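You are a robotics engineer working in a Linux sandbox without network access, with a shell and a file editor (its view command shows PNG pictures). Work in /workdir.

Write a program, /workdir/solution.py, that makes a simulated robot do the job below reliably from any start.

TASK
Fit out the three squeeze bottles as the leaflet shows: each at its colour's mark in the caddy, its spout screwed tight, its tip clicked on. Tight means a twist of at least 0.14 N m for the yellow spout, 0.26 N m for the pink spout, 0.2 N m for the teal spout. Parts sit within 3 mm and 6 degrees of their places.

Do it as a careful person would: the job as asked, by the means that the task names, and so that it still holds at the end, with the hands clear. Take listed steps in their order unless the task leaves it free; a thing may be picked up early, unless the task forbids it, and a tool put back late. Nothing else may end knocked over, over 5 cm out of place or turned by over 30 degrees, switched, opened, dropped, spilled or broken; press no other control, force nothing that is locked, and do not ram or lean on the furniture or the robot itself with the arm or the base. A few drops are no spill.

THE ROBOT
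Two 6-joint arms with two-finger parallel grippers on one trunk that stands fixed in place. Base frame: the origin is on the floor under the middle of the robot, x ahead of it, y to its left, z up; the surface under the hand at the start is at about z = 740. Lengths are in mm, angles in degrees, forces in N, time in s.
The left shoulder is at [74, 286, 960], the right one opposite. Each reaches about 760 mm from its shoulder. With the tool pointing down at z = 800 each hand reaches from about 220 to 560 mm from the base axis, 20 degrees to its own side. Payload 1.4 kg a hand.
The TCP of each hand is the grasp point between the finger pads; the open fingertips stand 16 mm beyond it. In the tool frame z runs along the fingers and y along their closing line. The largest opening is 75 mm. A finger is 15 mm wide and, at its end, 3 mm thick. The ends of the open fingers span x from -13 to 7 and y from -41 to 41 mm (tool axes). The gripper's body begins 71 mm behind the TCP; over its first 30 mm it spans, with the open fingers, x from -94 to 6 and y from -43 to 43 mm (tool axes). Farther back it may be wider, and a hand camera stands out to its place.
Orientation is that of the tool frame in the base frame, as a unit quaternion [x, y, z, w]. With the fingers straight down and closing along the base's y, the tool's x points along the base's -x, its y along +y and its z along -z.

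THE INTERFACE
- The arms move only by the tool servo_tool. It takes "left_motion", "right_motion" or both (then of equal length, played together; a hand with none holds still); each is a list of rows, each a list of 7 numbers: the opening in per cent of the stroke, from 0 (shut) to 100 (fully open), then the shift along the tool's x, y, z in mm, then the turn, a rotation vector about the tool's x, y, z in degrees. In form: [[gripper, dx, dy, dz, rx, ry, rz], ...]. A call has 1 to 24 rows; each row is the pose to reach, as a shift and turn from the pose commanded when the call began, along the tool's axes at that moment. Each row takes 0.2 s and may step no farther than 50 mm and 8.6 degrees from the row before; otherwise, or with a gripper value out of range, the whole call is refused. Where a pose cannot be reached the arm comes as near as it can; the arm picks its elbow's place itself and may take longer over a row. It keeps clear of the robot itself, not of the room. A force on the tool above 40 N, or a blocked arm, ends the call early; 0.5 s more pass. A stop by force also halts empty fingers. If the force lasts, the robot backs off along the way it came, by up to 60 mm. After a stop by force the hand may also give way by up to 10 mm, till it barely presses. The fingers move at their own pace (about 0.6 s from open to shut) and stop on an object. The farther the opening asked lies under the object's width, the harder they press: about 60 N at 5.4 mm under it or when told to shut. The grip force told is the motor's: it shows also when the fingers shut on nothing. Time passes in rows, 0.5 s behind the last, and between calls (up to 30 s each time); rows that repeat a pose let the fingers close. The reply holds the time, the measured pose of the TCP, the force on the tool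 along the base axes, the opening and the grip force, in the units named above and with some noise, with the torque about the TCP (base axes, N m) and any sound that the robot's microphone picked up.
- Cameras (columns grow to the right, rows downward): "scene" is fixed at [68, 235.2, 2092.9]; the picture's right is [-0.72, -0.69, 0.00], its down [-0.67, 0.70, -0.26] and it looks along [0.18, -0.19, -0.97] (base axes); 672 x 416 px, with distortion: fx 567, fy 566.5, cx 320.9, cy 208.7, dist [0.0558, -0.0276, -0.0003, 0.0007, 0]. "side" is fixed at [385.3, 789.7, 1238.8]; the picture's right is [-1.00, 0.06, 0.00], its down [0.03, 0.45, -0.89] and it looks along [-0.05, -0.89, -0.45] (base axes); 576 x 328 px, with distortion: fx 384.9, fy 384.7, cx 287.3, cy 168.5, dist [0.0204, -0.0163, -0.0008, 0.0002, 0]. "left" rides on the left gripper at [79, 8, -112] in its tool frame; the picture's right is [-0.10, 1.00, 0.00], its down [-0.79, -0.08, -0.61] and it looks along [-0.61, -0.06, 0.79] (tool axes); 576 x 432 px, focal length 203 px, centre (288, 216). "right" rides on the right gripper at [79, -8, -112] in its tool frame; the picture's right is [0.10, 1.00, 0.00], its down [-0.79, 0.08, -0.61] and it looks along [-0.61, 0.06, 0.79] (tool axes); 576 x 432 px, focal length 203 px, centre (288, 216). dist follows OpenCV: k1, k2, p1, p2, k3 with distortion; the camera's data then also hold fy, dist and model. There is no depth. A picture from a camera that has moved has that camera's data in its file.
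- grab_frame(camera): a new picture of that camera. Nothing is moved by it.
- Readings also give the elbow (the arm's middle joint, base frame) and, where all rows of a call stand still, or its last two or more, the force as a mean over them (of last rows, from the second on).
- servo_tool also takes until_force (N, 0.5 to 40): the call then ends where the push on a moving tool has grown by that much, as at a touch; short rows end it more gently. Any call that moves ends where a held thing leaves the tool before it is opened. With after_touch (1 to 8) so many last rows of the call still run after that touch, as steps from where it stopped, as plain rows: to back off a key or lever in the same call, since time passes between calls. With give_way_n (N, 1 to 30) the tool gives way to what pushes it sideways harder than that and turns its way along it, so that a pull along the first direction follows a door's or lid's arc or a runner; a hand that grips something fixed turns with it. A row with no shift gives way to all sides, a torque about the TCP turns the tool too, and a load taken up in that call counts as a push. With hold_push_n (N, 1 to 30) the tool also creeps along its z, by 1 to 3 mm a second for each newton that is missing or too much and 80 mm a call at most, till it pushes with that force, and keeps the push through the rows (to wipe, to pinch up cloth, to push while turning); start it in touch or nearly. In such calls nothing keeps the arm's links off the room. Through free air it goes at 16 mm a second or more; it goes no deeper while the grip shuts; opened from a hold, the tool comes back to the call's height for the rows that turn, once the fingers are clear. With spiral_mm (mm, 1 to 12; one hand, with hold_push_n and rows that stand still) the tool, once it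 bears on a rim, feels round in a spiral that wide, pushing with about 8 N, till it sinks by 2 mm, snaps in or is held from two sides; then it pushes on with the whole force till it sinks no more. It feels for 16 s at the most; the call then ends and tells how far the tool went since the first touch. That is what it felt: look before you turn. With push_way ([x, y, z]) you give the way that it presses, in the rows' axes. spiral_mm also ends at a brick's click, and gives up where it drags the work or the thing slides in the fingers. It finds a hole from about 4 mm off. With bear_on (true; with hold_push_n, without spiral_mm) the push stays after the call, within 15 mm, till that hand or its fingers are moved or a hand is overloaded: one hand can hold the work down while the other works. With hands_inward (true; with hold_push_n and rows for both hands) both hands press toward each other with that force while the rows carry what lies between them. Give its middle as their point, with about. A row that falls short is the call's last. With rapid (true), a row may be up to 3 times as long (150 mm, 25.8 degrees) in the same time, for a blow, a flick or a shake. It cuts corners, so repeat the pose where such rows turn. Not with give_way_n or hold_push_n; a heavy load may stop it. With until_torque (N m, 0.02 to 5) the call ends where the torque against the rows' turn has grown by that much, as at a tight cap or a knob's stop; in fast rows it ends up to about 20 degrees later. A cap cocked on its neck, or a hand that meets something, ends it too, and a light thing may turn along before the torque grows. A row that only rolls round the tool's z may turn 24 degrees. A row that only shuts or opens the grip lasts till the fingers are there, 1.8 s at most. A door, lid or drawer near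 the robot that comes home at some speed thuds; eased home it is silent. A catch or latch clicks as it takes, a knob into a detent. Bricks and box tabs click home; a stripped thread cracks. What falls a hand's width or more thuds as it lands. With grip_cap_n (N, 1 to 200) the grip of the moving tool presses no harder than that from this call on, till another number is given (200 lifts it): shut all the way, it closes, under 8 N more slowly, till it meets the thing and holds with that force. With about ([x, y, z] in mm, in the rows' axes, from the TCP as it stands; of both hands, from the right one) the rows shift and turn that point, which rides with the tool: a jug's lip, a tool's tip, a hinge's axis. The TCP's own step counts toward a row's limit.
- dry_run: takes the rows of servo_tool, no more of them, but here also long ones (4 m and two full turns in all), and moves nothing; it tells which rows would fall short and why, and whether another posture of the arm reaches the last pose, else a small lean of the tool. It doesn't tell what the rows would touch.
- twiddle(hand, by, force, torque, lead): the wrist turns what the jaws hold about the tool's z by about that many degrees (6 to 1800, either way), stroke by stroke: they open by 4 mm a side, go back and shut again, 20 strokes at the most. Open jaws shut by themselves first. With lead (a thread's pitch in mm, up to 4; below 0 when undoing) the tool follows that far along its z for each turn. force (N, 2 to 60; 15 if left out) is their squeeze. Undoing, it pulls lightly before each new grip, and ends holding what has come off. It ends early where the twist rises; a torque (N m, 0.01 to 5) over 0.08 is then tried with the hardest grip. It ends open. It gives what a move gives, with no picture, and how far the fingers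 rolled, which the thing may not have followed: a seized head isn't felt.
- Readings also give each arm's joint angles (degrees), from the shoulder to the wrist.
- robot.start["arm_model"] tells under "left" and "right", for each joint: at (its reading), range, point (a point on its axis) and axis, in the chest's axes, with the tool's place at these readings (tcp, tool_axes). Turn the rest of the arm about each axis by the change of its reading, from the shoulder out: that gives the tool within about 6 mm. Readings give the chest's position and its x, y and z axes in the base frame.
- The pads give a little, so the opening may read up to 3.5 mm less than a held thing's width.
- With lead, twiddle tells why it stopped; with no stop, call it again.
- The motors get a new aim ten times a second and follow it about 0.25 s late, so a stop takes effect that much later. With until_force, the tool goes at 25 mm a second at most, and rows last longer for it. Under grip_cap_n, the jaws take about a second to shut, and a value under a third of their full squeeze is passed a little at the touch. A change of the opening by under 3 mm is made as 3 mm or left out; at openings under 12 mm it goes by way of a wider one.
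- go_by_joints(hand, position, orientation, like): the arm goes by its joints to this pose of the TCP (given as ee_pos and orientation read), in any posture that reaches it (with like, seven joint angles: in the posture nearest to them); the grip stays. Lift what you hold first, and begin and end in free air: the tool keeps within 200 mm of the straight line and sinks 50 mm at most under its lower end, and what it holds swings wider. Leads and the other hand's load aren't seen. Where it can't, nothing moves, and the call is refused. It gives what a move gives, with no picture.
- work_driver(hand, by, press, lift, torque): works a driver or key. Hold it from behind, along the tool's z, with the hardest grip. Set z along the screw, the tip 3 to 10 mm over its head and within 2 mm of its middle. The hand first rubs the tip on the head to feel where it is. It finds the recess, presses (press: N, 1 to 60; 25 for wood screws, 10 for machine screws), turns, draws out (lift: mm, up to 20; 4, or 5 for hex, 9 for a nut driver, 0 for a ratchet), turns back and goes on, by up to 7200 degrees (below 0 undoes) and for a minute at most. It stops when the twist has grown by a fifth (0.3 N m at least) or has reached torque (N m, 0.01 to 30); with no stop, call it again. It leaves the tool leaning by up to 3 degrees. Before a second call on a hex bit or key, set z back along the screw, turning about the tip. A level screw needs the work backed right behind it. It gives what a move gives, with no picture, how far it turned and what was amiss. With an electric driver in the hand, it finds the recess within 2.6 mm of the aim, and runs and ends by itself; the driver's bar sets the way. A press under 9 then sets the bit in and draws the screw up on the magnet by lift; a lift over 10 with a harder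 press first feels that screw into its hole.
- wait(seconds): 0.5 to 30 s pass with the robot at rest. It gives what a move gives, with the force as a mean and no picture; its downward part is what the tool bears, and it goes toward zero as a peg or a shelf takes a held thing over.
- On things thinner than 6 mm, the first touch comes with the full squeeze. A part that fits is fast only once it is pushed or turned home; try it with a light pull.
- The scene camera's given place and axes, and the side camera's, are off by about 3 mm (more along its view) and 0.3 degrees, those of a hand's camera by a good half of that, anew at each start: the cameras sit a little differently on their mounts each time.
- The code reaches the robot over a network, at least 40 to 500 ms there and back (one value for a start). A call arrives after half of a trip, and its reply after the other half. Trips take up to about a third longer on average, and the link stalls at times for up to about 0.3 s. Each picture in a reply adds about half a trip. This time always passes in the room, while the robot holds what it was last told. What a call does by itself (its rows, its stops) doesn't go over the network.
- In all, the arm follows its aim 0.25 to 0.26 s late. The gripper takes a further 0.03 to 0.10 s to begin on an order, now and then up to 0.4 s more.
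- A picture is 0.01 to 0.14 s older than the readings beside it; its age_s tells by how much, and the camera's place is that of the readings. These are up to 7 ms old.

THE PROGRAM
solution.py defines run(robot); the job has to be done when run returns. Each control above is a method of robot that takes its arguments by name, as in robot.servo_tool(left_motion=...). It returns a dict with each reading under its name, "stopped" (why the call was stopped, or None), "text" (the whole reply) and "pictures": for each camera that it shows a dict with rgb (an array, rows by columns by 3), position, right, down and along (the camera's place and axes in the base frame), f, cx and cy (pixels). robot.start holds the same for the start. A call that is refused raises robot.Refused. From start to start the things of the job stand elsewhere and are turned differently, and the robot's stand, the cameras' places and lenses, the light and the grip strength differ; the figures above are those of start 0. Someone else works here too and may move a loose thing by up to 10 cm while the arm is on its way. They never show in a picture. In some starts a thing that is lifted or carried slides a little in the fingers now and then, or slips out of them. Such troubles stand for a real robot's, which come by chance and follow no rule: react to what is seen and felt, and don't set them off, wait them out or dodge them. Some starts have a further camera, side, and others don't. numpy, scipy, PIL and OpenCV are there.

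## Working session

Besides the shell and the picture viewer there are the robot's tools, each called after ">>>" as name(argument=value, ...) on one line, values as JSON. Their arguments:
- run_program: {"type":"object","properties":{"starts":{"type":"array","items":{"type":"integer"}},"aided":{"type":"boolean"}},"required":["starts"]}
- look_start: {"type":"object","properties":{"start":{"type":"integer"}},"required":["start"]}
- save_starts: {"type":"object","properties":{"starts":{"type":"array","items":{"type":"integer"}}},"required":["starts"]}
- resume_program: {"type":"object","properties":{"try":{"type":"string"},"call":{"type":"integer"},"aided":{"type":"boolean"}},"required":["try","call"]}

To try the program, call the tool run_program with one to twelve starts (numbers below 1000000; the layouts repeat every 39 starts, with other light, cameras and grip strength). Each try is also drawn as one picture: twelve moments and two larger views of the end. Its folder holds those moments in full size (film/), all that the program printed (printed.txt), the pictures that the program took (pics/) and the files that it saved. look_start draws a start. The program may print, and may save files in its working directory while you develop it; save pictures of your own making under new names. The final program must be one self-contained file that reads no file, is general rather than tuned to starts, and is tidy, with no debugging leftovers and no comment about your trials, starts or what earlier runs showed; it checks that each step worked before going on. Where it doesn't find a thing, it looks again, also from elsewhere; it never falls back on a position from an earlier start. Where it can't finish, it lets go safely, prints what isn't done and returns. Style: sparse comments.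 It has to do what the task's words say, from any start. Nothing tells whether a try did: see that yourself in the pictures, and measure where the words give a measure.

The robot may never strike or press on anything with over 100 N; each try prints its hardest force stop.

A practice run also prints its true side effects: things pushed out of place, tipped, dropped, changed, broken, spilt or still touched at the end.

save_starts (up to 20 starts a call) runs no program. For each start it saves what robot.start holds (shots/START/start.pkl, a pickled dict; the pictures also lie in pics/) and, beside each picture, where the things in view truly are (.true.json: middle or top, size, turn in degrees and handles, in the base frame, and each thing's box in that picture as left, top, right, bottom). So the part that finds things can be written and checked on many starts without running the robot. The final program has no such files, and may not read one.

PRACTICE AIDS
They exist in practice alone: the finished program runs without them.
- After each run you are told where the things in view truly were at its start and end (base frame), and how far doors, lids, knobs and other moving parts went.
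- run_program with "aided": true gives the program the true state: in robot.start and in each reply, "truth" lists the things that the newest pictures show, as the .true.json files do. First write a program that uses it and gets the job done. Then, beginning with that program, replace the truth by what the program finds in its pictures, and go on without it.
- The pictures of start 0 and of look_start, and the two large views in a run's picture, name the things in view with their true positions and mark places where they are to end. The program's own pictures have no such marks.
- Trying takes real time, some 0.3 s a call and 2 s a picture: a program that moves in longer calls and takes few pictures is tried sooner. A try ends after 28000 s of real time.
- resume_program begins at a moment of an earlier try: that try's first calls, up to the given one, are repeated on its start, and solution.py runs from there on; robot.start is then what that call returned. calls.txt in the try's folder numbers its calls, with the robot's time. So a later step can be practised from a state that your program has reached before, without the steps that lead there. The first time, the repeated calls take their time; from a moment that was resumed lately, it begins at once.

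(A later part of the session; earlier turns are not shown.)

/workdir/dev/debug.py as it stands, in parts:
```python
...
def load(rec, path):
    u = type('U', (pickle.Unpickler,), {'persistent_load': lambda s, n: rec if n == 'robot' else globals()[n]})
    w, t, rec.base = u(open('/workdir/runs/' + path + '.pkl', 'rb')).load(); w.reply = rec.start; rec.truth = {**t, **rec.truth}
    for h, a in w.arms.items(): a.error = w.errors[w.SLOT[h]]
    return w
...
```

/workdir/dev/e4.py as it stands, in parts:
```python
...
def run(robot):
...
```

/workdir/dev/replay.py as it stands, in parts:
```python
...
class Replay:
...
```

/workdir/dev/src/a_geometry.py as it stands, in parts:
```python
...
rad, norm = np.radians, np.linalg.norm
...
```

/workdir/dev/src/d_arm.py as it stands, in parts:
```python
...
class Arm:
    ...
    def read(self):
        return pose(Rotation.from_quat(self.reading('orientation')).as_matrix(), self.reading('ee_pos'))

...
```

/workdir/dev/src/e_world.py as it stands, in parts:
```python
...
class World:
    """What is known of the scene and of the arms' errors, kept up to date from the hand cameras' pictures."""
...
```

```bash
cd /workdir/dev; cat src/k_fit.py src/l_run.py debug.py e4.py build.py fake.py
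```

```text
# ---------------------------------------------------------------- fitting

def fix(world, part, T):
    part.on_caddy = inv(world.places['caddy']) @ T
    part.T = T


def measure_fitted(world, shot, colour):
    """Measures where a bottle stands in its hole; what is on it goes along."""
    stack = [part for part in (world.parts[colour, shape] for shape in HANDLING) if part.on_caddy is not None]
    for part in stack[:2]:
        old = part.T
        if showing(shot, part, old)[0] < 0.25:
            continue
        T, share = fit_part(part, old, [shot], lambda T: np.r_[(T[:3, 3] - old[:3, 3]) / [2, 2, 0.1], T[:2, 2] / 0.004],
                            (5, 3, 2, 1.5), 0.1)
        note('fitted', part, share, np.array(showing(shot, part, T)), T[:3, 3] - old[:3, 3])
        if share > 0.2:
            for each in stack[stack.index(part):]:
                fix(world, each, shifted(each.T, (T[:3, 3] - old[:3, 3]) * [1, 1, 0]))
            world.note_solids(shot)


def put_on(world, grasp, tool):
    """Puts the held part in its place, from just over the rim, and tries again where it comes to rest on that."""
    arm, part = grasp.arm, grasp.arm.held
    how = HANDLING[part.shape]
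    go(world, arm, lifted(tool, how.entry + 16))
    for attempt, aside in enumerate([(0, 0), (0, 0), (1.2, 0), (-1.2, 0), (0, 1.2), (0, -1.2)]):
        for hover in (9, 4) if attempt == 0 else (4,):
            shot = world.look(arm)
            measure_held(world, shot)
            measure_fitted(world, shot, part.colour)
            foot, sight = arm.grasp[:3, 3], unit(part.T[:3, 3] - shot.eye)
            seat = shifted(seat_of(world, part), rz(rad(bearing(sight))) @ [*aside, 0])
            swing = arm.levers(arm.joints, foot)[:3, 1]
            rim = lifted(tool_for(arm, seat, tool), how.entry)
            miss = arm.settle(shifted(rim, swing * hover / swing[2]), 0.5, foot, unit(swing), 0.25)
        above = part.T[2, 3] - seat[2, 3]
        a = arm.joints
        dip = [a - np.eye(6)[1] * mm / swing[2] for mm in np.linspace(0, above - how.entry + 2.5, 4)[1:]]
        end = lifted(arm.tool(dip[-1]), 1.5 - how.entry)
        arm.follow(dip + arm.straight(arm.tool(dip[-1]), end, 4), learn=False)
        left0 = part.T[2, 3] - seat[2, 3]
        if part.T[2, 3] - seat[2, 3] > 1.5:
            arm.bear(2, 3, 0)
        left = part.T[2, 3] - seat[2, 3]
        note('put', part, attempt, miss, above, left0, left, (part.T[:3, 3] - seat[:3, 3])[:2], arm.reading('wrist_force'), truth(part))
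        if left < 0.45 * how.entry:
            return
        if abs(left - how.entry) < 3 and attempt == 0 and sight[2] < -0.5:
            arm.grasp = inv(arm.tool()) @ shifted(part.T, sight * (how.entry - left) / sight[2])
        arm.line(lifted(arm.tool(), how.entry + 7 - left), 4)
    raise Trouble(f'the {part} does not go on')


def leave(world, grasp):
    """Lets go of a part that is in its place."""
    arm, part = grasp.arm, grasp.arm.held
    arm.held = None
    fix(world, part, seat_of(world, part))
    arm.release(grasp.width + 9, HANDLING[part.shape].approach)
    shot = world.look(arm)
    measure_fitted(world, shot, part.colour)
    note('left', part, np.array(showing(shot, part, part.T)), truth(part))


def turned(arm, T, part, degrees):
    """Joint angles for turning the tool from T clockwise about a part's axis."""
    S = pose(np.eye(3), part.T[:3, 3] - T[:3, 1] * local(T, part.T[:3, 3])[1])
    path = [arm.solve(S @ pose(rz(-rad(d)), [0, 0, 0]) @ inv(S) @ T) for d in np.linspace(0, degrees, int(abs(degrees) / 7) + 2)]
    return list(itertools.takewhile(lambda a: leeway(a) > 0, path))


def reach_for(world, grasp, part, heading, opening, approach):
    """Brings the open fingers around a part that is in the caddy."""
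    def sight(shot):
        if shot:
            measure_fitted(world, shot, part.colour)
        return grasp.tool(plumb(part), heading)

    grasp.arm.opening = opening
    return close_in(world, grasp.arm, sight, grasp.point, approach)


def grip_fitted(grasp, part, force):
    width = grasp.arm.grip(0, grip_cap_n=force)
    grasp.arm.steadies = part
    if not grasp.width - 5 < width < grasp.width + 3:
        raise Trouble(f'the grip missed the {part}')


def turn_back(stroke, spout, heading):
    """Opens the fingers and turns them from a heading back to the stroke's start."""
    arm = stroke.grasp.arm
    arm.grip(TURNING_OPENING)
    tools = [stroke.grasp.tool(plumb(spout), h) for h in np.linspace(heading, stroke.start, int((stroke.start - heading) / 8) + 2)]
    arm.follow([a for a in map(arm.solve, tools[1:]) if leeway(a) > 0])
    return arm.settle(tools[-1], 1.5, stroke.grasp.point, tries=2)


def spin_on(world, spout):
    """Turns a spout down its thread; pressed into its hole, the bottle stays put till the spout seats."""
    stroke = min(filter(None, (best_stroke(world, arm, spout) for arm in world.arms.values())), key=lambda s: s.cost, default=None)
    if not stroke:
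        raise Trouble(f'no hand can turn the {spout}')
    arm, bottle = stroke.grasp.arm, world.under(spout)
    note('stroke', arm.hand, stroke.grasp.lean, stroke.start, stroke.span)
    reach_for(world, stroke.grasp, spout, stroke.start, TURNING_OPENING, HANDLING[SPOUT].approach)
    while True:
        grip_fitted(stroke.grasp, spout, 45)
        path = turned(arm, arm.tool(), spout, stroke.span)
        arm.follow(path[:1] * 2 + path, rest=2, learn=False, press=np.minimum(np.arange(1, len(path) + 3) * 4, 10))
        arm.bear(5, 0)
        spout.turn += stroke.span
        fix(world, spout, lifted(bottle.T, max(HANDLING[SPOUT].seat - spout.turn / 120, SPOUT_HOME)))
        note('spun', spout.turn, arm.width, apply(arm.tool(), stroke.grasp.point) - spout.point(stroke.grasp.height))
        if spout.turn >= THREAD:
            break
        turn_back(stroke, spout, stroke.start - stroke.span)
    arm.release(TURNING_OPENING, HANDLING[SPOUT].approach)
    measure_fitted(world, world.look(arm), spout.colour)
    note('spun on', truth(spout), truth(bottle))


THREAD = 500


# ---------------------------------------------------------------- the job

def carry_out(planner, move, onward):
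    world, part = planner.world, planner.part
    part.moves += 1
    describe(world, part, move, move.last)
    take(world, part, move.grasp, move.pick)
    planned, move = move, planner.amended(move, as_held(move.grasp.arm), onward)
    if not move:
        raise Trouble(f'the {part} has swung in the fingers')
    if move is not planned: describe(world, part, move._replace(pick=planned.pick), move.last)
    if move.last:
        put_on(world, move.grasp, move.place)
        leave(world, move.grasp)
    else:
        set_down(world, move.grasp, move.place)


def make_room(world):
    """Chooses where the caddy is worked at, clears what is in the way there and brings the caddy."""
    if world.station is None:
        world.station = choose_station(world)
    station = world.station
    world.reserved = station.reserved()
    for _ in range(12):
        blockers = [Planner(world, part) for part in world.loose() if part.moves < 3 and station.in_the_way(part)]
        planner, move = next(((planner, move) for planner in blockers if (move := planner.aside())), (None, None))
        note('blockers', *[b.part for b in blockers])
        if not move:
            break
        carry_out(planner, move, False)
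    C = world.places['caddy']
    if norm(C[:3, 3] - station.C[:3, 3]) > 15 or abs(C[:3, 0] @ station.C[:3, 0]) < np.cos(rad(8)):
        carry = best_carry(world, station.C)
        if not carry:
            world.station = None
            raise Trouble('the caddy cannot be carried')
        move_caddy(world, *carry[1:])


def advance(world, waiting):
    """Makes one move with one of these parts."""
    for part in sorted(waiting, key=lambda part: part.moves // 3):
        if not part.ends_known:
            find_open_end(world, part)
        planner = Planner(world, part)
        move = planner.next_move()
        if move:
            return carry_out(planner, move, True)
    raise Trouble(f'no way to take the {waiting[0]}')
import pickle, time, traceback
np.set_printoptions(precision=2, suppress=True, linewidth=170)


class Recorder:
    def __init__(s, robot):
        s.robot, s.start, s.Refused, s.log, s.truth = robot, robot.start, robot.Refused, [], {}
        s.base = 0; REC[0] = s; s.keep('start', {}, robot.start)

    def keep(s, name, k, r):
        for t in r.get('truth', []):
            s.truth[t['name']] = t
        r = dict(r)
        if 'pictures' in r:
            r['pictures'] = {c: dict(p, rgb=cv2.imencode('.png', p['rgb'])[1]) for c, p in r['pictures'].items() if c in SIDE}
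        s.log.append((name, k, r))

    def __getattr__(s, name):
        def call(**k):
            try:
                r = getattr(s.robot, name)(**k)
            except s.Refused as e:
                s.log.append((name, k, str(e)))
                raise
            s.keep(name, k, r)
            return r
        return call

    def save(s):
        pickle.dump(s.log, open('log.pkl', 'wb'))


def true_frame(w, rec):
    """Takes the program's frame to the true one, by the board."""
    b = rec.truth['bottle board']; B = w.places['board']
    T = pose(rz(rad(b['yaw'])), b['centre'])
    if T[:3, 0] @ B[:3, 0] < 0: T = T @ pose(rz(np.pi), [0, 0, 0])
    return T @ inv(B)


def compare(w, rec, parts=None):
    G = true_frame(w, rec); out = []
    for p in parts or w.parts.values():
        t = rec.truth.get(str(p).replace('bottle', 'squeeze bottle'))
        if p.T is None or t is None: out.append(f'{p}: {"NOT FOUND" if p.T is None else "no truth"}'); continue
        out.append('%s: %.2f %s t%d/%d' % (p, getattr(p, 'score', 0), (apply(G, p.middle) - t['centre']).round(1), round(p.tilt), t['tilt']))
    if not parts:
        t = rec.truth['bottle caddy']; C = G @ w.places['caddy']
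        out.append('caddy %s yaw %.1f t%.0f/%d' % ((C[:3, 3] - t['centre']).round(1), (np.degrees(np.arctan2(C[1, 0], C[0, 0])) - t['yaw'] + 180) % 360 - 180, angle(C[:3, 2], UP), t['tilt']))
    return ' | '.join(out)


NOTES = []


def note(*a):
    NOTES.append(' '.join('%.2f' % x if isinstance(x, float) else str(np.round(x, 1)) if isinstance(x, np.ndarray) else str(x) for x in a))


def save_notes():
    open('notes.txt', 'w').write('\n'.join(NOTES) + '\n')


REC = [None]
def truth(p):
    t = REC[0] and REC[0].truth.get(str(p).replace('bottle', 'squeeze bottle'))
    return 'true %s y%d t%d' % (t['centre'], t['yaw'], t['tilt']) if t else ''
def desc(T): return '%s l%d' % (T[:3, 3].round().astype(int), angle(-T[:3, 2], UP) * np.sign(-T[2, 0]))
def describe(w, part, m, last):
    note('MOVE', part, 'last' if last else 'via', m.grasp.arm.hand, round(m.grasp.lean), m.grasp.point, desc(m.pick), '>', desc(m.place), 'cost', m.cost, 'call', len(REC[0].log) if REC[0] else '', truth(part))
def snapshot(shot, point):
    if not hasattr(shot, 'rgb'): return ''
    u, v = shot.project(point).round().astype(int); name = 'snap%d.png' % len(NOTES)
    cv2.imwrite(name, cv2.getRectSubPix(shot.rgb, (40, 40), (float(u), float(v)))[..., ::-1]); return name


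class Keep(pickle.Pickler):
    def persistent_id(s, o):
        if isinstance(o, Recorder): return 'robot'
        if isinstance(o, Shape): return o.name.upper()
        if isinstance(o, type) and globals().get(o.__name__) is o: return o.__name__
def dump(w, tag):
    reply, w.reply = w.reply, None
    with open(tag + '.pkl', 'wb') as f: Keep(f).dump((w, REC[0].truth, REC[0].base + len(REC[0].log) - 1))
    w.reply = reply; note('DUMP', tag, 'call', REC[0].base + len(REC[0].log) - 1, 't', reply['time_s']); save_notes()
def load(rec, path):
    u = type('U', (pickle.Unpickler,), {'persistent_load': lambda s, n: rec if n == 'robot' else globals()[n]})
    w, t, rec.base = u(open('/workdir/runs/' + path + '.pkl', 'rb')).load(); w.reply = rec.start; rec.truth = {**t, **rec.truth}
    for h, a in w.arms.items(): a.error = w.errors[w.SLOT[h]]
    return w
def sounds(r): return {k[-22:]: v for k, v in r.items() if v and 'allow' not in k and not k.startswith(('left_', 'right_', 'chest', 'time', 'text', 'truth', 'pictures'))}
def force(arm): r = arm.world.reply; return np.array(r.get(arm.hand + '_mean force', r[arm.hand + '_wrist_force']))
def stage(w, sh):
    for i in range(9):
        waiting = [p for p in w.parts.values() if p.shape is sh and p.on_caddy is None and p.T is not None]
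        if not waiting: break
        try: advance(w, waiting)
        except Shifted as e: note('SHIFTED', e)
        for p in waiting:
            if sh is SPOUT and p.on_caddy is not None: spin_on(w, p)
            if sh is TIP and p.on_caddy is not None: dump(w, 'tip_' + p.colour)
def tight_test(w, c, limit):
    pr = best_pairing(w, c); b, s = w.parts[c, BOTTLE], w.parts[c, SPOUT]; st = pr.stroke; H, T = pr.grasp.arm, st.grasp.arm
    note('PAIR', c, pr.cost, H.hand, pr.heading, pr.grasp.lean, st.grasp.lean, st.start, st.span)
    note('miss', reach_for(w, pr.grasp, b, pr.heading, HOLD_OPENING, HOLD_APPROACH)); grip_fitted(pr.grasp, b, 30)
    note('miss', reach_for(w, st.grasp, s, st.start, TURNING_OPENING, 48))
    def tell(tag):
        r = w.reply; lag = np.degrees(ik(T.hand, T.aim) - T.joints)
        head = (tag, 'Mz', r[T.hand + '_ft_torque'][2], r[H.hand + '_ft_torque'][2], 'F', force(T).round(), force(H).round(), 'lag', lag, 'hd %.1f %.1f' % (bearing(T.tool()[:3, 1]), bearing(H.tool()[:3, 1])), sounds(r) or '')
        w.snap(T); t = REC[0].truth; note(*head, *['%s %.1f' % (t[n]['centre'], t[n]['yaw']) for n in (str(s), c + ' squeeze bottle')])
        return abs(r[T.hand + '_ft_torque'][2]), sounds(r)
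    for k in range(7):
        grip_fitted(st.grasp, s, 60); tell('grip'); done = False
        path = turned(T, T.tool(), s, st.span)
        for a in path[1:]:
            T.follow([a], rest=2, learn=False)
            m, snd = tell('step')
            if m > limit or snd: done = True; break
        T.bear(0); tell('relax')
        if done: break
        turn_back(st, s, st.start - st.span)
    T.release(46, 48); tell('off'); T.park(); H.release(HOLD_OPENING, HOLD_APPROACH)
def run(robot):
    rec = Recorder(robot)
    try:
        w = World(rec); first_survey(w); note(compare(w, rec)); make_room(w); dump(w, 'room')
        stage(w, BOTTLE); dump(w, 'bottles'); stage(w, SPOUT); dump(w, 'spouts')
        for c, limit in (('pink', .42), ('teal', .35), ('yellow', 1.0)): tight_test(w, c, limit)
        dump(w, 'tight'); stage(w, TIP)
    except Exception:
        note(traceback.format_exc()[-600:])
    finally:
        rec.save(); save_notes()
import glob,sys
def source(upto='z'):
    return ''.join(open(f).read() for f in sorted(glob.glob('/workdir/dev/src/*.py')) if f.split('/')[-1][0]<=upto)
if __name__=='__main__':
    s=source()+''.join('\n\n'+open('/workdir/dev/'+f).read() for f in sys.argv[1:])
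    open('/workdir/solution.py','w').write(s); compile(s,'solution.py','exec'); print(len(s.splitlines()),'lines')
"""Offline check of planning: perfect arms, no pictures."""
import build,pickle,sys,time,json,glob,types;exec(build.source());exec(open('/workdir/dev/debug.py').read())
def scene(k,seed):
    rng=np.random.default_rng(seed*100+k)
    th={t['name']:t for f in glob.glob(f'/workdir/shots/{k}/pics/*.true.json') for t in json.load(open(f))['things']}
    R=types.SimpleNamespace(start=pickle.load(open(f'/workdir/shots/{k}/start.pkl','rb')))
    w=World(R);b,c=th['bottle board'],th['bottle caddy'];l=th.get('bottle leaflet')
    w.places['board']=pose(rz(rad(b['yaw'])),[*b['centre'][:2],744.5])
    w.places['leaflet']=pose(rz(rad(l['yaw'])),[*l['centre'][:2],740])@pose(np.eye(3),[0,-63,0]) if l else pose(rz(rad(-90)),[b['centre'][0]+240,b['centre'][1],740])
    w.places['caddy']=pose(rot(np.array([0,rad(c['tilt']),0]))@rz(rad(c['yaw'])),c['centre'])
    for (col,sh),p in w.parts.items():
        t=th[str(p).replace('bottle','squeeze bottle')];best=None
        for i in range(40):
            ax=direction(t['tilt'],rng.uniform(0,360) if not(sh is BOTTLE and 20<t['tilt']<80) else 0);T=pose(frame(ax),t['centre']-ax*sh.length/2)
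            if t['tilt'] in(0,90,88,92,118,180): T=laid(w,sh,np.array(t['centre'][:2]),direction(min(sh.rests,key=lambda r:abs(r-t['tilt'])),bearing(ax)))
            g=w.distance(apply(T,sh.cloud),(p,'leaflet')).min()
            if not best or g>best[0]: best=g,T
            if g>-.5: break
        p.T=best[1]
    for a in w.arms.values():
        a.a=a.joints;a.w=75.;a.error[:6]=rad(rng.normal(0,1.2,6));a.error[6:9]=rng.normal(0,4,3)
    return w,rng
def follow(s,path,rest=3,learn=True,press=0):
    w=s.world;o=w.other(s);w.rows+=len(path)+rest+3
    if not s.held: s.w=s.w if s.steadies else s.opening
    for a in path:
        g=w.gap(s,a,(s.held,s.steadies,'floor',*(['caddy'] if s.opening==CADDY_OPENING else [])),s.w,beside=o.body())
        if g<-.5 and not s.steadies and not s.held: note('HIT',s.hand,g,sys._getframe(2).f_code.co_name);break
    s.a=path[-1];w.update_parts()
def grip(s,opening,**k):
    s.opening=opening;s.w=opening;w=s.world;w.rows+=8
    if not opening:
        P=apply(s.tool(),[PAD_MIDDLE]);p=min((p for p in w.parts.values()),key=lambda p:p.shape.distance(local(p.T,P))[0])
        s.w=2*p.shape.radius-1 if p.shape.distance(local(p.T,P))[0]<0 else 16
    return s.w
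Arm.follow,Arm.grip=follow,grip
Arm.joints=property(lambda s:getattr(s,'a',None) if hasattr(s,'a') else ik(s.hand,s.read()));Arm.width=property(lambda s:getattr(s,'w',75.))
def look(w,arm,**k):
    w.pics+=1;T=arm.tool()@arm.camera;return types.SimpleNamespace(arm=arm,T=T,eye=T[:3,3],found={'caddy':(1,1)})
World.look=look
measure_loose=measure_held=measure_fitted=lambda *a,**k:None
showing=lambda *a:(1,1)
darkness=lambda shot,part,end:.6 if end==0 else 0
def job(w):
    make_room(w)
    for sh in HANDLING:
        for i in range(12):
            waiting=[p for p in w.parts.values() if p.shape is sh and p.on_caddy is None]
            if not waiting: break
            advance(w,waiting)
            for p in waiting:
                if sh is SPOUT and p.on_caddy is not None: spin_on(w,p)
        else: raise Trouble('loop')
        if sh is SPOUT:
            for c in HOLES:
                pr=best_pairing(w,c)
                if not pr: raise Trouble('no pairing '+c)
                note('PAIR',c,pr.cost,pr.grasp.arm.hand,pr.heading,pr.stroke.grasp.lean,pr.stroke.span)
                reach_for(w,pr.grasp,w.parts[c,BOTTLE],pr.heading,HOLD_OPENING,HOLD_APPROACH);grip_fitted(pr.grasp,w.parts[c,BOTTLE],25)
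                reach_for(w,pr.stroke.grasp,w.parts[c,SPOUT],pr.stroke.start,TURNING_OPENING,48);pr.stroke.grasp.arm.release(46,48);pr.stroke.grasp.arm.park();pr.grasp.arm.release(56,45)
if __name__=='__main__':
    seed=int(sys.argv[1])
    for k in map(int,sys.argv[2:]):
        w,rng=scene(k,seed);w.rows=w.pics=0;NOTES.clear();t0=time.time();res='ok'
        try: job(w)
        except Trouble as e: res='FAIL '+str(e)
        mv=[n.split() for n in NOTES if n.startswith('MOVE')]
        print(k,res,'cpu %d rows %d pics %d'%(time.time()-t0,w.rows,w.pics),w.station and (w.station.C[:3,3].astype(int),round(bearing(w.station.C[:3,0])),round(w.station.cost,1)),
              ' '.join(m[1][0]+m[2][0]+(m[4][0].upper()+m[5] if m[3]=='last' else '') for m in mv),[n for n in NOTES if n.startswith('HIT')][:3],flush=True)
        open(f'/workdir/dev/out/f{seed}_{k}.txt','w').write('\n'.join(NOTES))
```

View /workdir/v2.png

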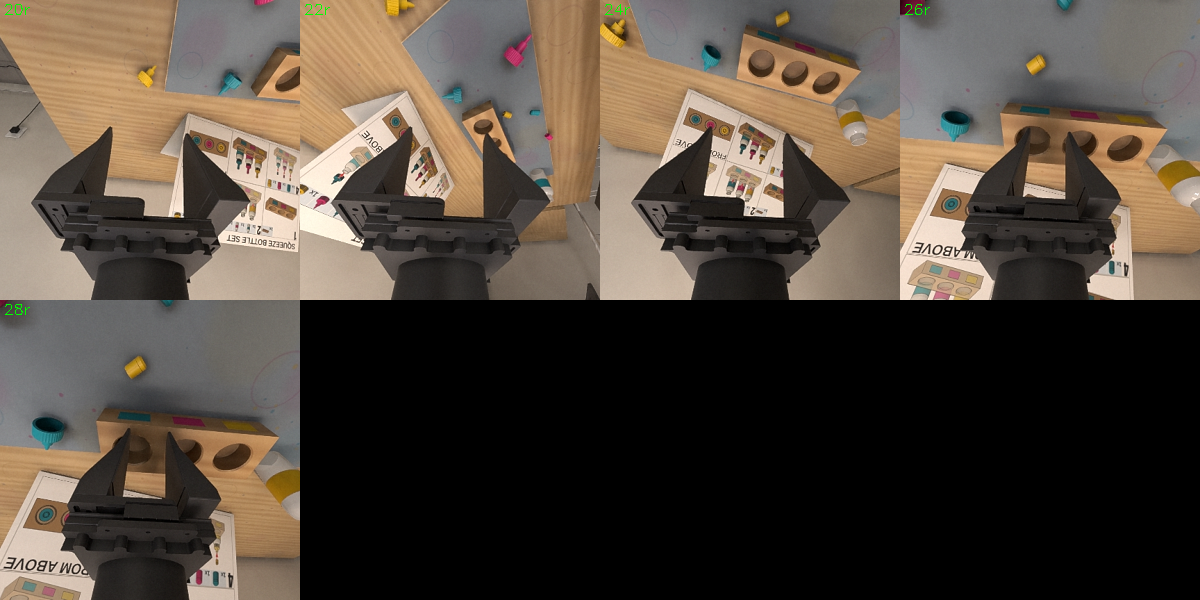

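```bash
cd /workdir/dev; cat ov.py lv.py n.sh replay.py ed.py; ./n.sh 020_start0 . 30 | cut -c1-220
```

```text
"""Crops of a run's pictures by call number: ov.py RUN call,call [size]"""
import sys,pickle,cv2,numpy as np
L=pickle.load(open(f'/workdir/runs/{sys.argv[1]}/log.pkl','rb'));h=int(sys.argv[3]) if len(sys.argv)>3 else 70;ims=[]
sel=[int(i) for i in sys.argv[2].split(',')] if '-' not in sys.argv[2] else [i for i in range(*map(int,sys.argv[2].split('-'))) if i<len(L) and L[i][0]=='grab_frame']
for i in sel:
    while L[i][0]!='grab_frame': i+=1
    c=L[i][1]['camera'];im=cv2.imdecode(L[i][2]['pictures'][c]['rgb'],1)[...,::-1]
    im=cv2.resize(im[max(185-h,0):185+h,288-h:288+h] if h<190 else im[:,72:504],(300,300),interpolation=cv2.INTER_CUBIC).copy();cv2.putText(im,f'{i}{c[0]}',(3,14),0,.5,(0,255,0));ims.append(im)
n=min(len(ims),4)
while len(ims)%n: ims.append(0*ims[0])
cv2.imwrite('/workdir/v1.png',np.vstack([np.hstack(ims[i:i+n]) for i in range(0,len(ims),n)]))
from replay import *
run,a,b=sys.argv[1],int(sys.argv[2]),int(sys.argv[3])
L=Replay(run).L;aim={h:rd(L[0][2],h) for h in SIDE};last=L[0][2]
for i,(n,k,r) in enumerate(L):
    if isinstance(r,str): print(i,n,'REFUSED',r);continue
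    if n=='go_by_joints': aim[k['hand']]=pose(Rotation.from_quat(k['orientation']).as_matrix(),k['position'])
    h=k.get('hand') or k.get('camera') or [x[:-7] for x in k if x.endswith('_motion')][:1];h=h[0] if isinstance(h,list) and h else h
    if n=='servo_tool': aim[h]=aim[h]@row(k[h+'_motion'][-1])
    if a<=i<=b:
        if n=='grab_frame' or not h: print(i,n,h);continue
        c,m,m0=ik(h,aim[h]),ik(h,rd(r,h)),ik(h,rd(last,h));F=np.array(r.get(h+'_mean force',r[h+'_wrist_force']))
        print(i,n[:5],h[0],len(k.get(h+'_motion',[])),np.array(r[h+'_ee_pos']),'mv',np.degrees(m-m0).round(1),'lag',None if c is None else np.degrees(c-m).round(1),'F',F.round(),'Mz',r[h+'_ft_torque'][2],'w',r[h+'_gripper_width'],r['stopped'] or '',{x:v for x,v in r.items() if not x.startswith(('left_','right_','chest','time','text','stopped','truth','pictures','right joints','left joints'))} or '')
    if 'left_ee_pos' in r: last=r
#!/bin/bash
# n.sh RUN [from-pattern] [lines]
f=/workdir/runs/$1/notes.txt
grep -v "^   cand\|^station\|^  File\|^    \|^Trace" $f | sed 's/np.float64//g; s/np.int64//g; s/  */ /g' | if [ -n "$2" ]; then grep -m1 -A${3:-20} "$2"; else tail -n ${3:-12}; fi | cut -c1-${W:-170}
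import build,pickle,sys,time;exec(build.source());exec(open('/workdir/dev/debug.py').read())
class Done(BaseException): pass
class Replay:
    class Refused(Exception): pass
    def __init__(s,run):
        s.L=pickle.load(open(f'/workdir/runs/{run}/log.pkl','rb'));s.i=0;s.truth={};s.start=s.next('start')
    def next(s,name):
        if s.i>=len(s.L): raise Done
        n,k,r=s.L[s.i];s.i+=1
        if n!=name: print('diverged at',s.i,n,name);raise Done
        if isinstance(r,str): raise s.Refused(r)
        r=dict(r)
        for t in r.get('truth',[]): s.truth[t['name']]=t
        if 'pictures' in r: r['pictures']={c:dict(p,rgb=cv2.imdecode(p['rgb'],1)) for c,p in r['pictures'].items()}
        return r
    def __getattr__(s,name): return lambda **k:s.next(name)
def rd(r,h): return pose(Rotation.from_quat(r[h+'_orientation']).as_matrix(),r[h+'_ee_pos'])
def row(x): return pose(rot(rad(x[4:7])),x[1:4])
def sub(p,a,b):
    p=p if '/' in p else '/workdir/dev/src/'+p
    s=open(p).read(); assert s.count(a)>=1,(p,a); open(p,'w').write(s.replace(a,b))
def between(p,a,b,new):
    """Replaces from the start of a up to (not including) b."""
    p=p if '/' in p else '/workdir/dev/src/'+p
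    s=open(p).read(); i=s.index(a); j=s.index(b,i+1) if b else len(s); open(p,'w').write(s[:i]+new+s[j:])
pink bottle: 0.83 [-0.1 0.9 0.1] t90/90 | yellow bottle: 0.59 [-0.7 0.5 0.5] t0/0 | teal bottle: 0.60 [-0.8 0.8 0.4] t0/0 | pink spout: 0.81 [-0.9 -0. -0.4] t90/90 | yell
blockers
caddy gripped 12.67 0.00
<run_path>.Trouble: the grip missed the caddy
```

```bash
cd /workdir/dev; cat > mv.py <<'EOF'
"""When did each thing's true place change?  mv.py RUN [name part] [mm]"""
import sys,pickle,numpy as np
L=pickle.load(open(f'/workdir/runs/{sys.argv[1]}/log.pkl','rb'));pat=sys.argv[2] if len(sys.argv)>2 else '';mm=float(sys.argv[3]) if len(sys.argv)>3 else 3;last={}
for i,(n,k,r) in enumerate(L):
    for t in ([] if isinstance(r,str) else r.get('truth',[])):
        if pat in t['name']:
            o=last.get(t['name'])
            if o is None and pat or o is not None and (np.linalg.norm(np.subtract(o[1]['centre'],t['centre']))>mm or abs(o[1]['tilt']-t['tilt'])>2*mm): print(i,'(was seen',o and o[2],')',t['name'],t['centre'],t['yaw'],t['tilt']);o=None
            last[t['name']]=(i,t if o is None else o[1],i)
EOF
python mv.py 020_start0 caddy; python mv.py 020_start0; ls /workdir/runs
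```

```text
0 (was seen None ) bottle caddy [400.0, -40.0, 767.0] -90.0 0
25 (was seen 24 ) bottle caddy [426.0, -25.0, 767.0] -90.0 0
25 (was seen 24 ) bottle caddy [426.0, -25.0, 767.0] -90.0 0
003_start0
004_start0
004_start39
005_start22
005_start28
005_start35
005_start7
006_start0
007_start15
007_start26
007_start3
007_start31
007_start34
007_start7
008_start11
008_start13
009_start0
009_start13
009_start7
010_start7
011_start7
012_start7
013_start7
014_start7
015_start7
016_start7
017_start7
018_start17
018_start33
019_start0
019_start16
019_start2
019_start33
020_start0
020_start16
020_start2
```

```bash
cd /workdir/dev; cat > t29.py <<'EOF'
from replay import *
import os
exec(open('/workdir/dev/e4.py').read())
os.chdir('/workdir/dev/out')
dump=lambda *a:None
_look=World.look
out=[]
def look(s,arm,**k):
    sh=_look(s,arm,**k); f=sh.found
    out.append('%d:%s/%s'%(R.i-1,'%d/%d'%f['caddy'] if 'caddy' in f else '-', '%.1f'%(f['board'][0]/max(f['board'][1],1))))
    return sh
World.look=look
R=Replay(sys.argv[1])
try: run(R)
except Done: pass
print(sys.argv[1],' '.join(out))
EOF
export OMP_NUM_THREADS=1; (python t29.py 020_start0; python t29.py 020_start2) & python t29.py 020_start16; wait
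```

```text
020_start0 26:1/220/0.6 28:2/212/0.9
020_start16 26:124/200/0.9 28:89/182/0.9 36:-/0.8 44:118/201/0.9 47:63/101/0.9 49:27/40/0.9 58:37/49/1.0 61:103/124/0.9 67:91/126/0.9 76:120/148/1.0 78:111/150/1.0 80:79/117/0.9 89:90/123/1.0 91:30/49/0.9 97:29/46/0.9 107:45/69/0.9 109:54/91/0.9 111:50/70/1.0 120:65/94/1.0 122:39/58/0.9 128:53/78/0.9 137:81/107/0.9 140:27/38/0.9 142:43/60/0.9 144:30/35/0.9 150:20/29/0.9 153:31/35/0.8 159:57/70/0.8 168:51/58/0.8 177:51/57/0.8 183:42/47/0.7 192:40/46/0.8 201:42/45/0.8
020_start2 28:105/161/0.7 30:100/158/0.8 36:107/158/0.8 39:57/86/0.9 46:60/117/0.9 48:117/217/0.9 50:114/222/0.8 52:109/215/0.8 62:-/0.5 69:145/229/0.9 71:79/101/0.9 73:41/54/1.0 80:43/65/0.9 82:137/203/0.9 88:137/202/0.8 97:140/186/1.0 99:110/157/0.9 101:74/121/0.9 110:106/156/0.9 112:79/106/1.0 118:80/103/0.9 127:70/100/1.0 129:77/111/0.7 131:76/108/0.7 140:80/107/0.9 142:0/0/1.0 149:0/0/1.0 151:0/0/0.8 153:0/0/0.8
```

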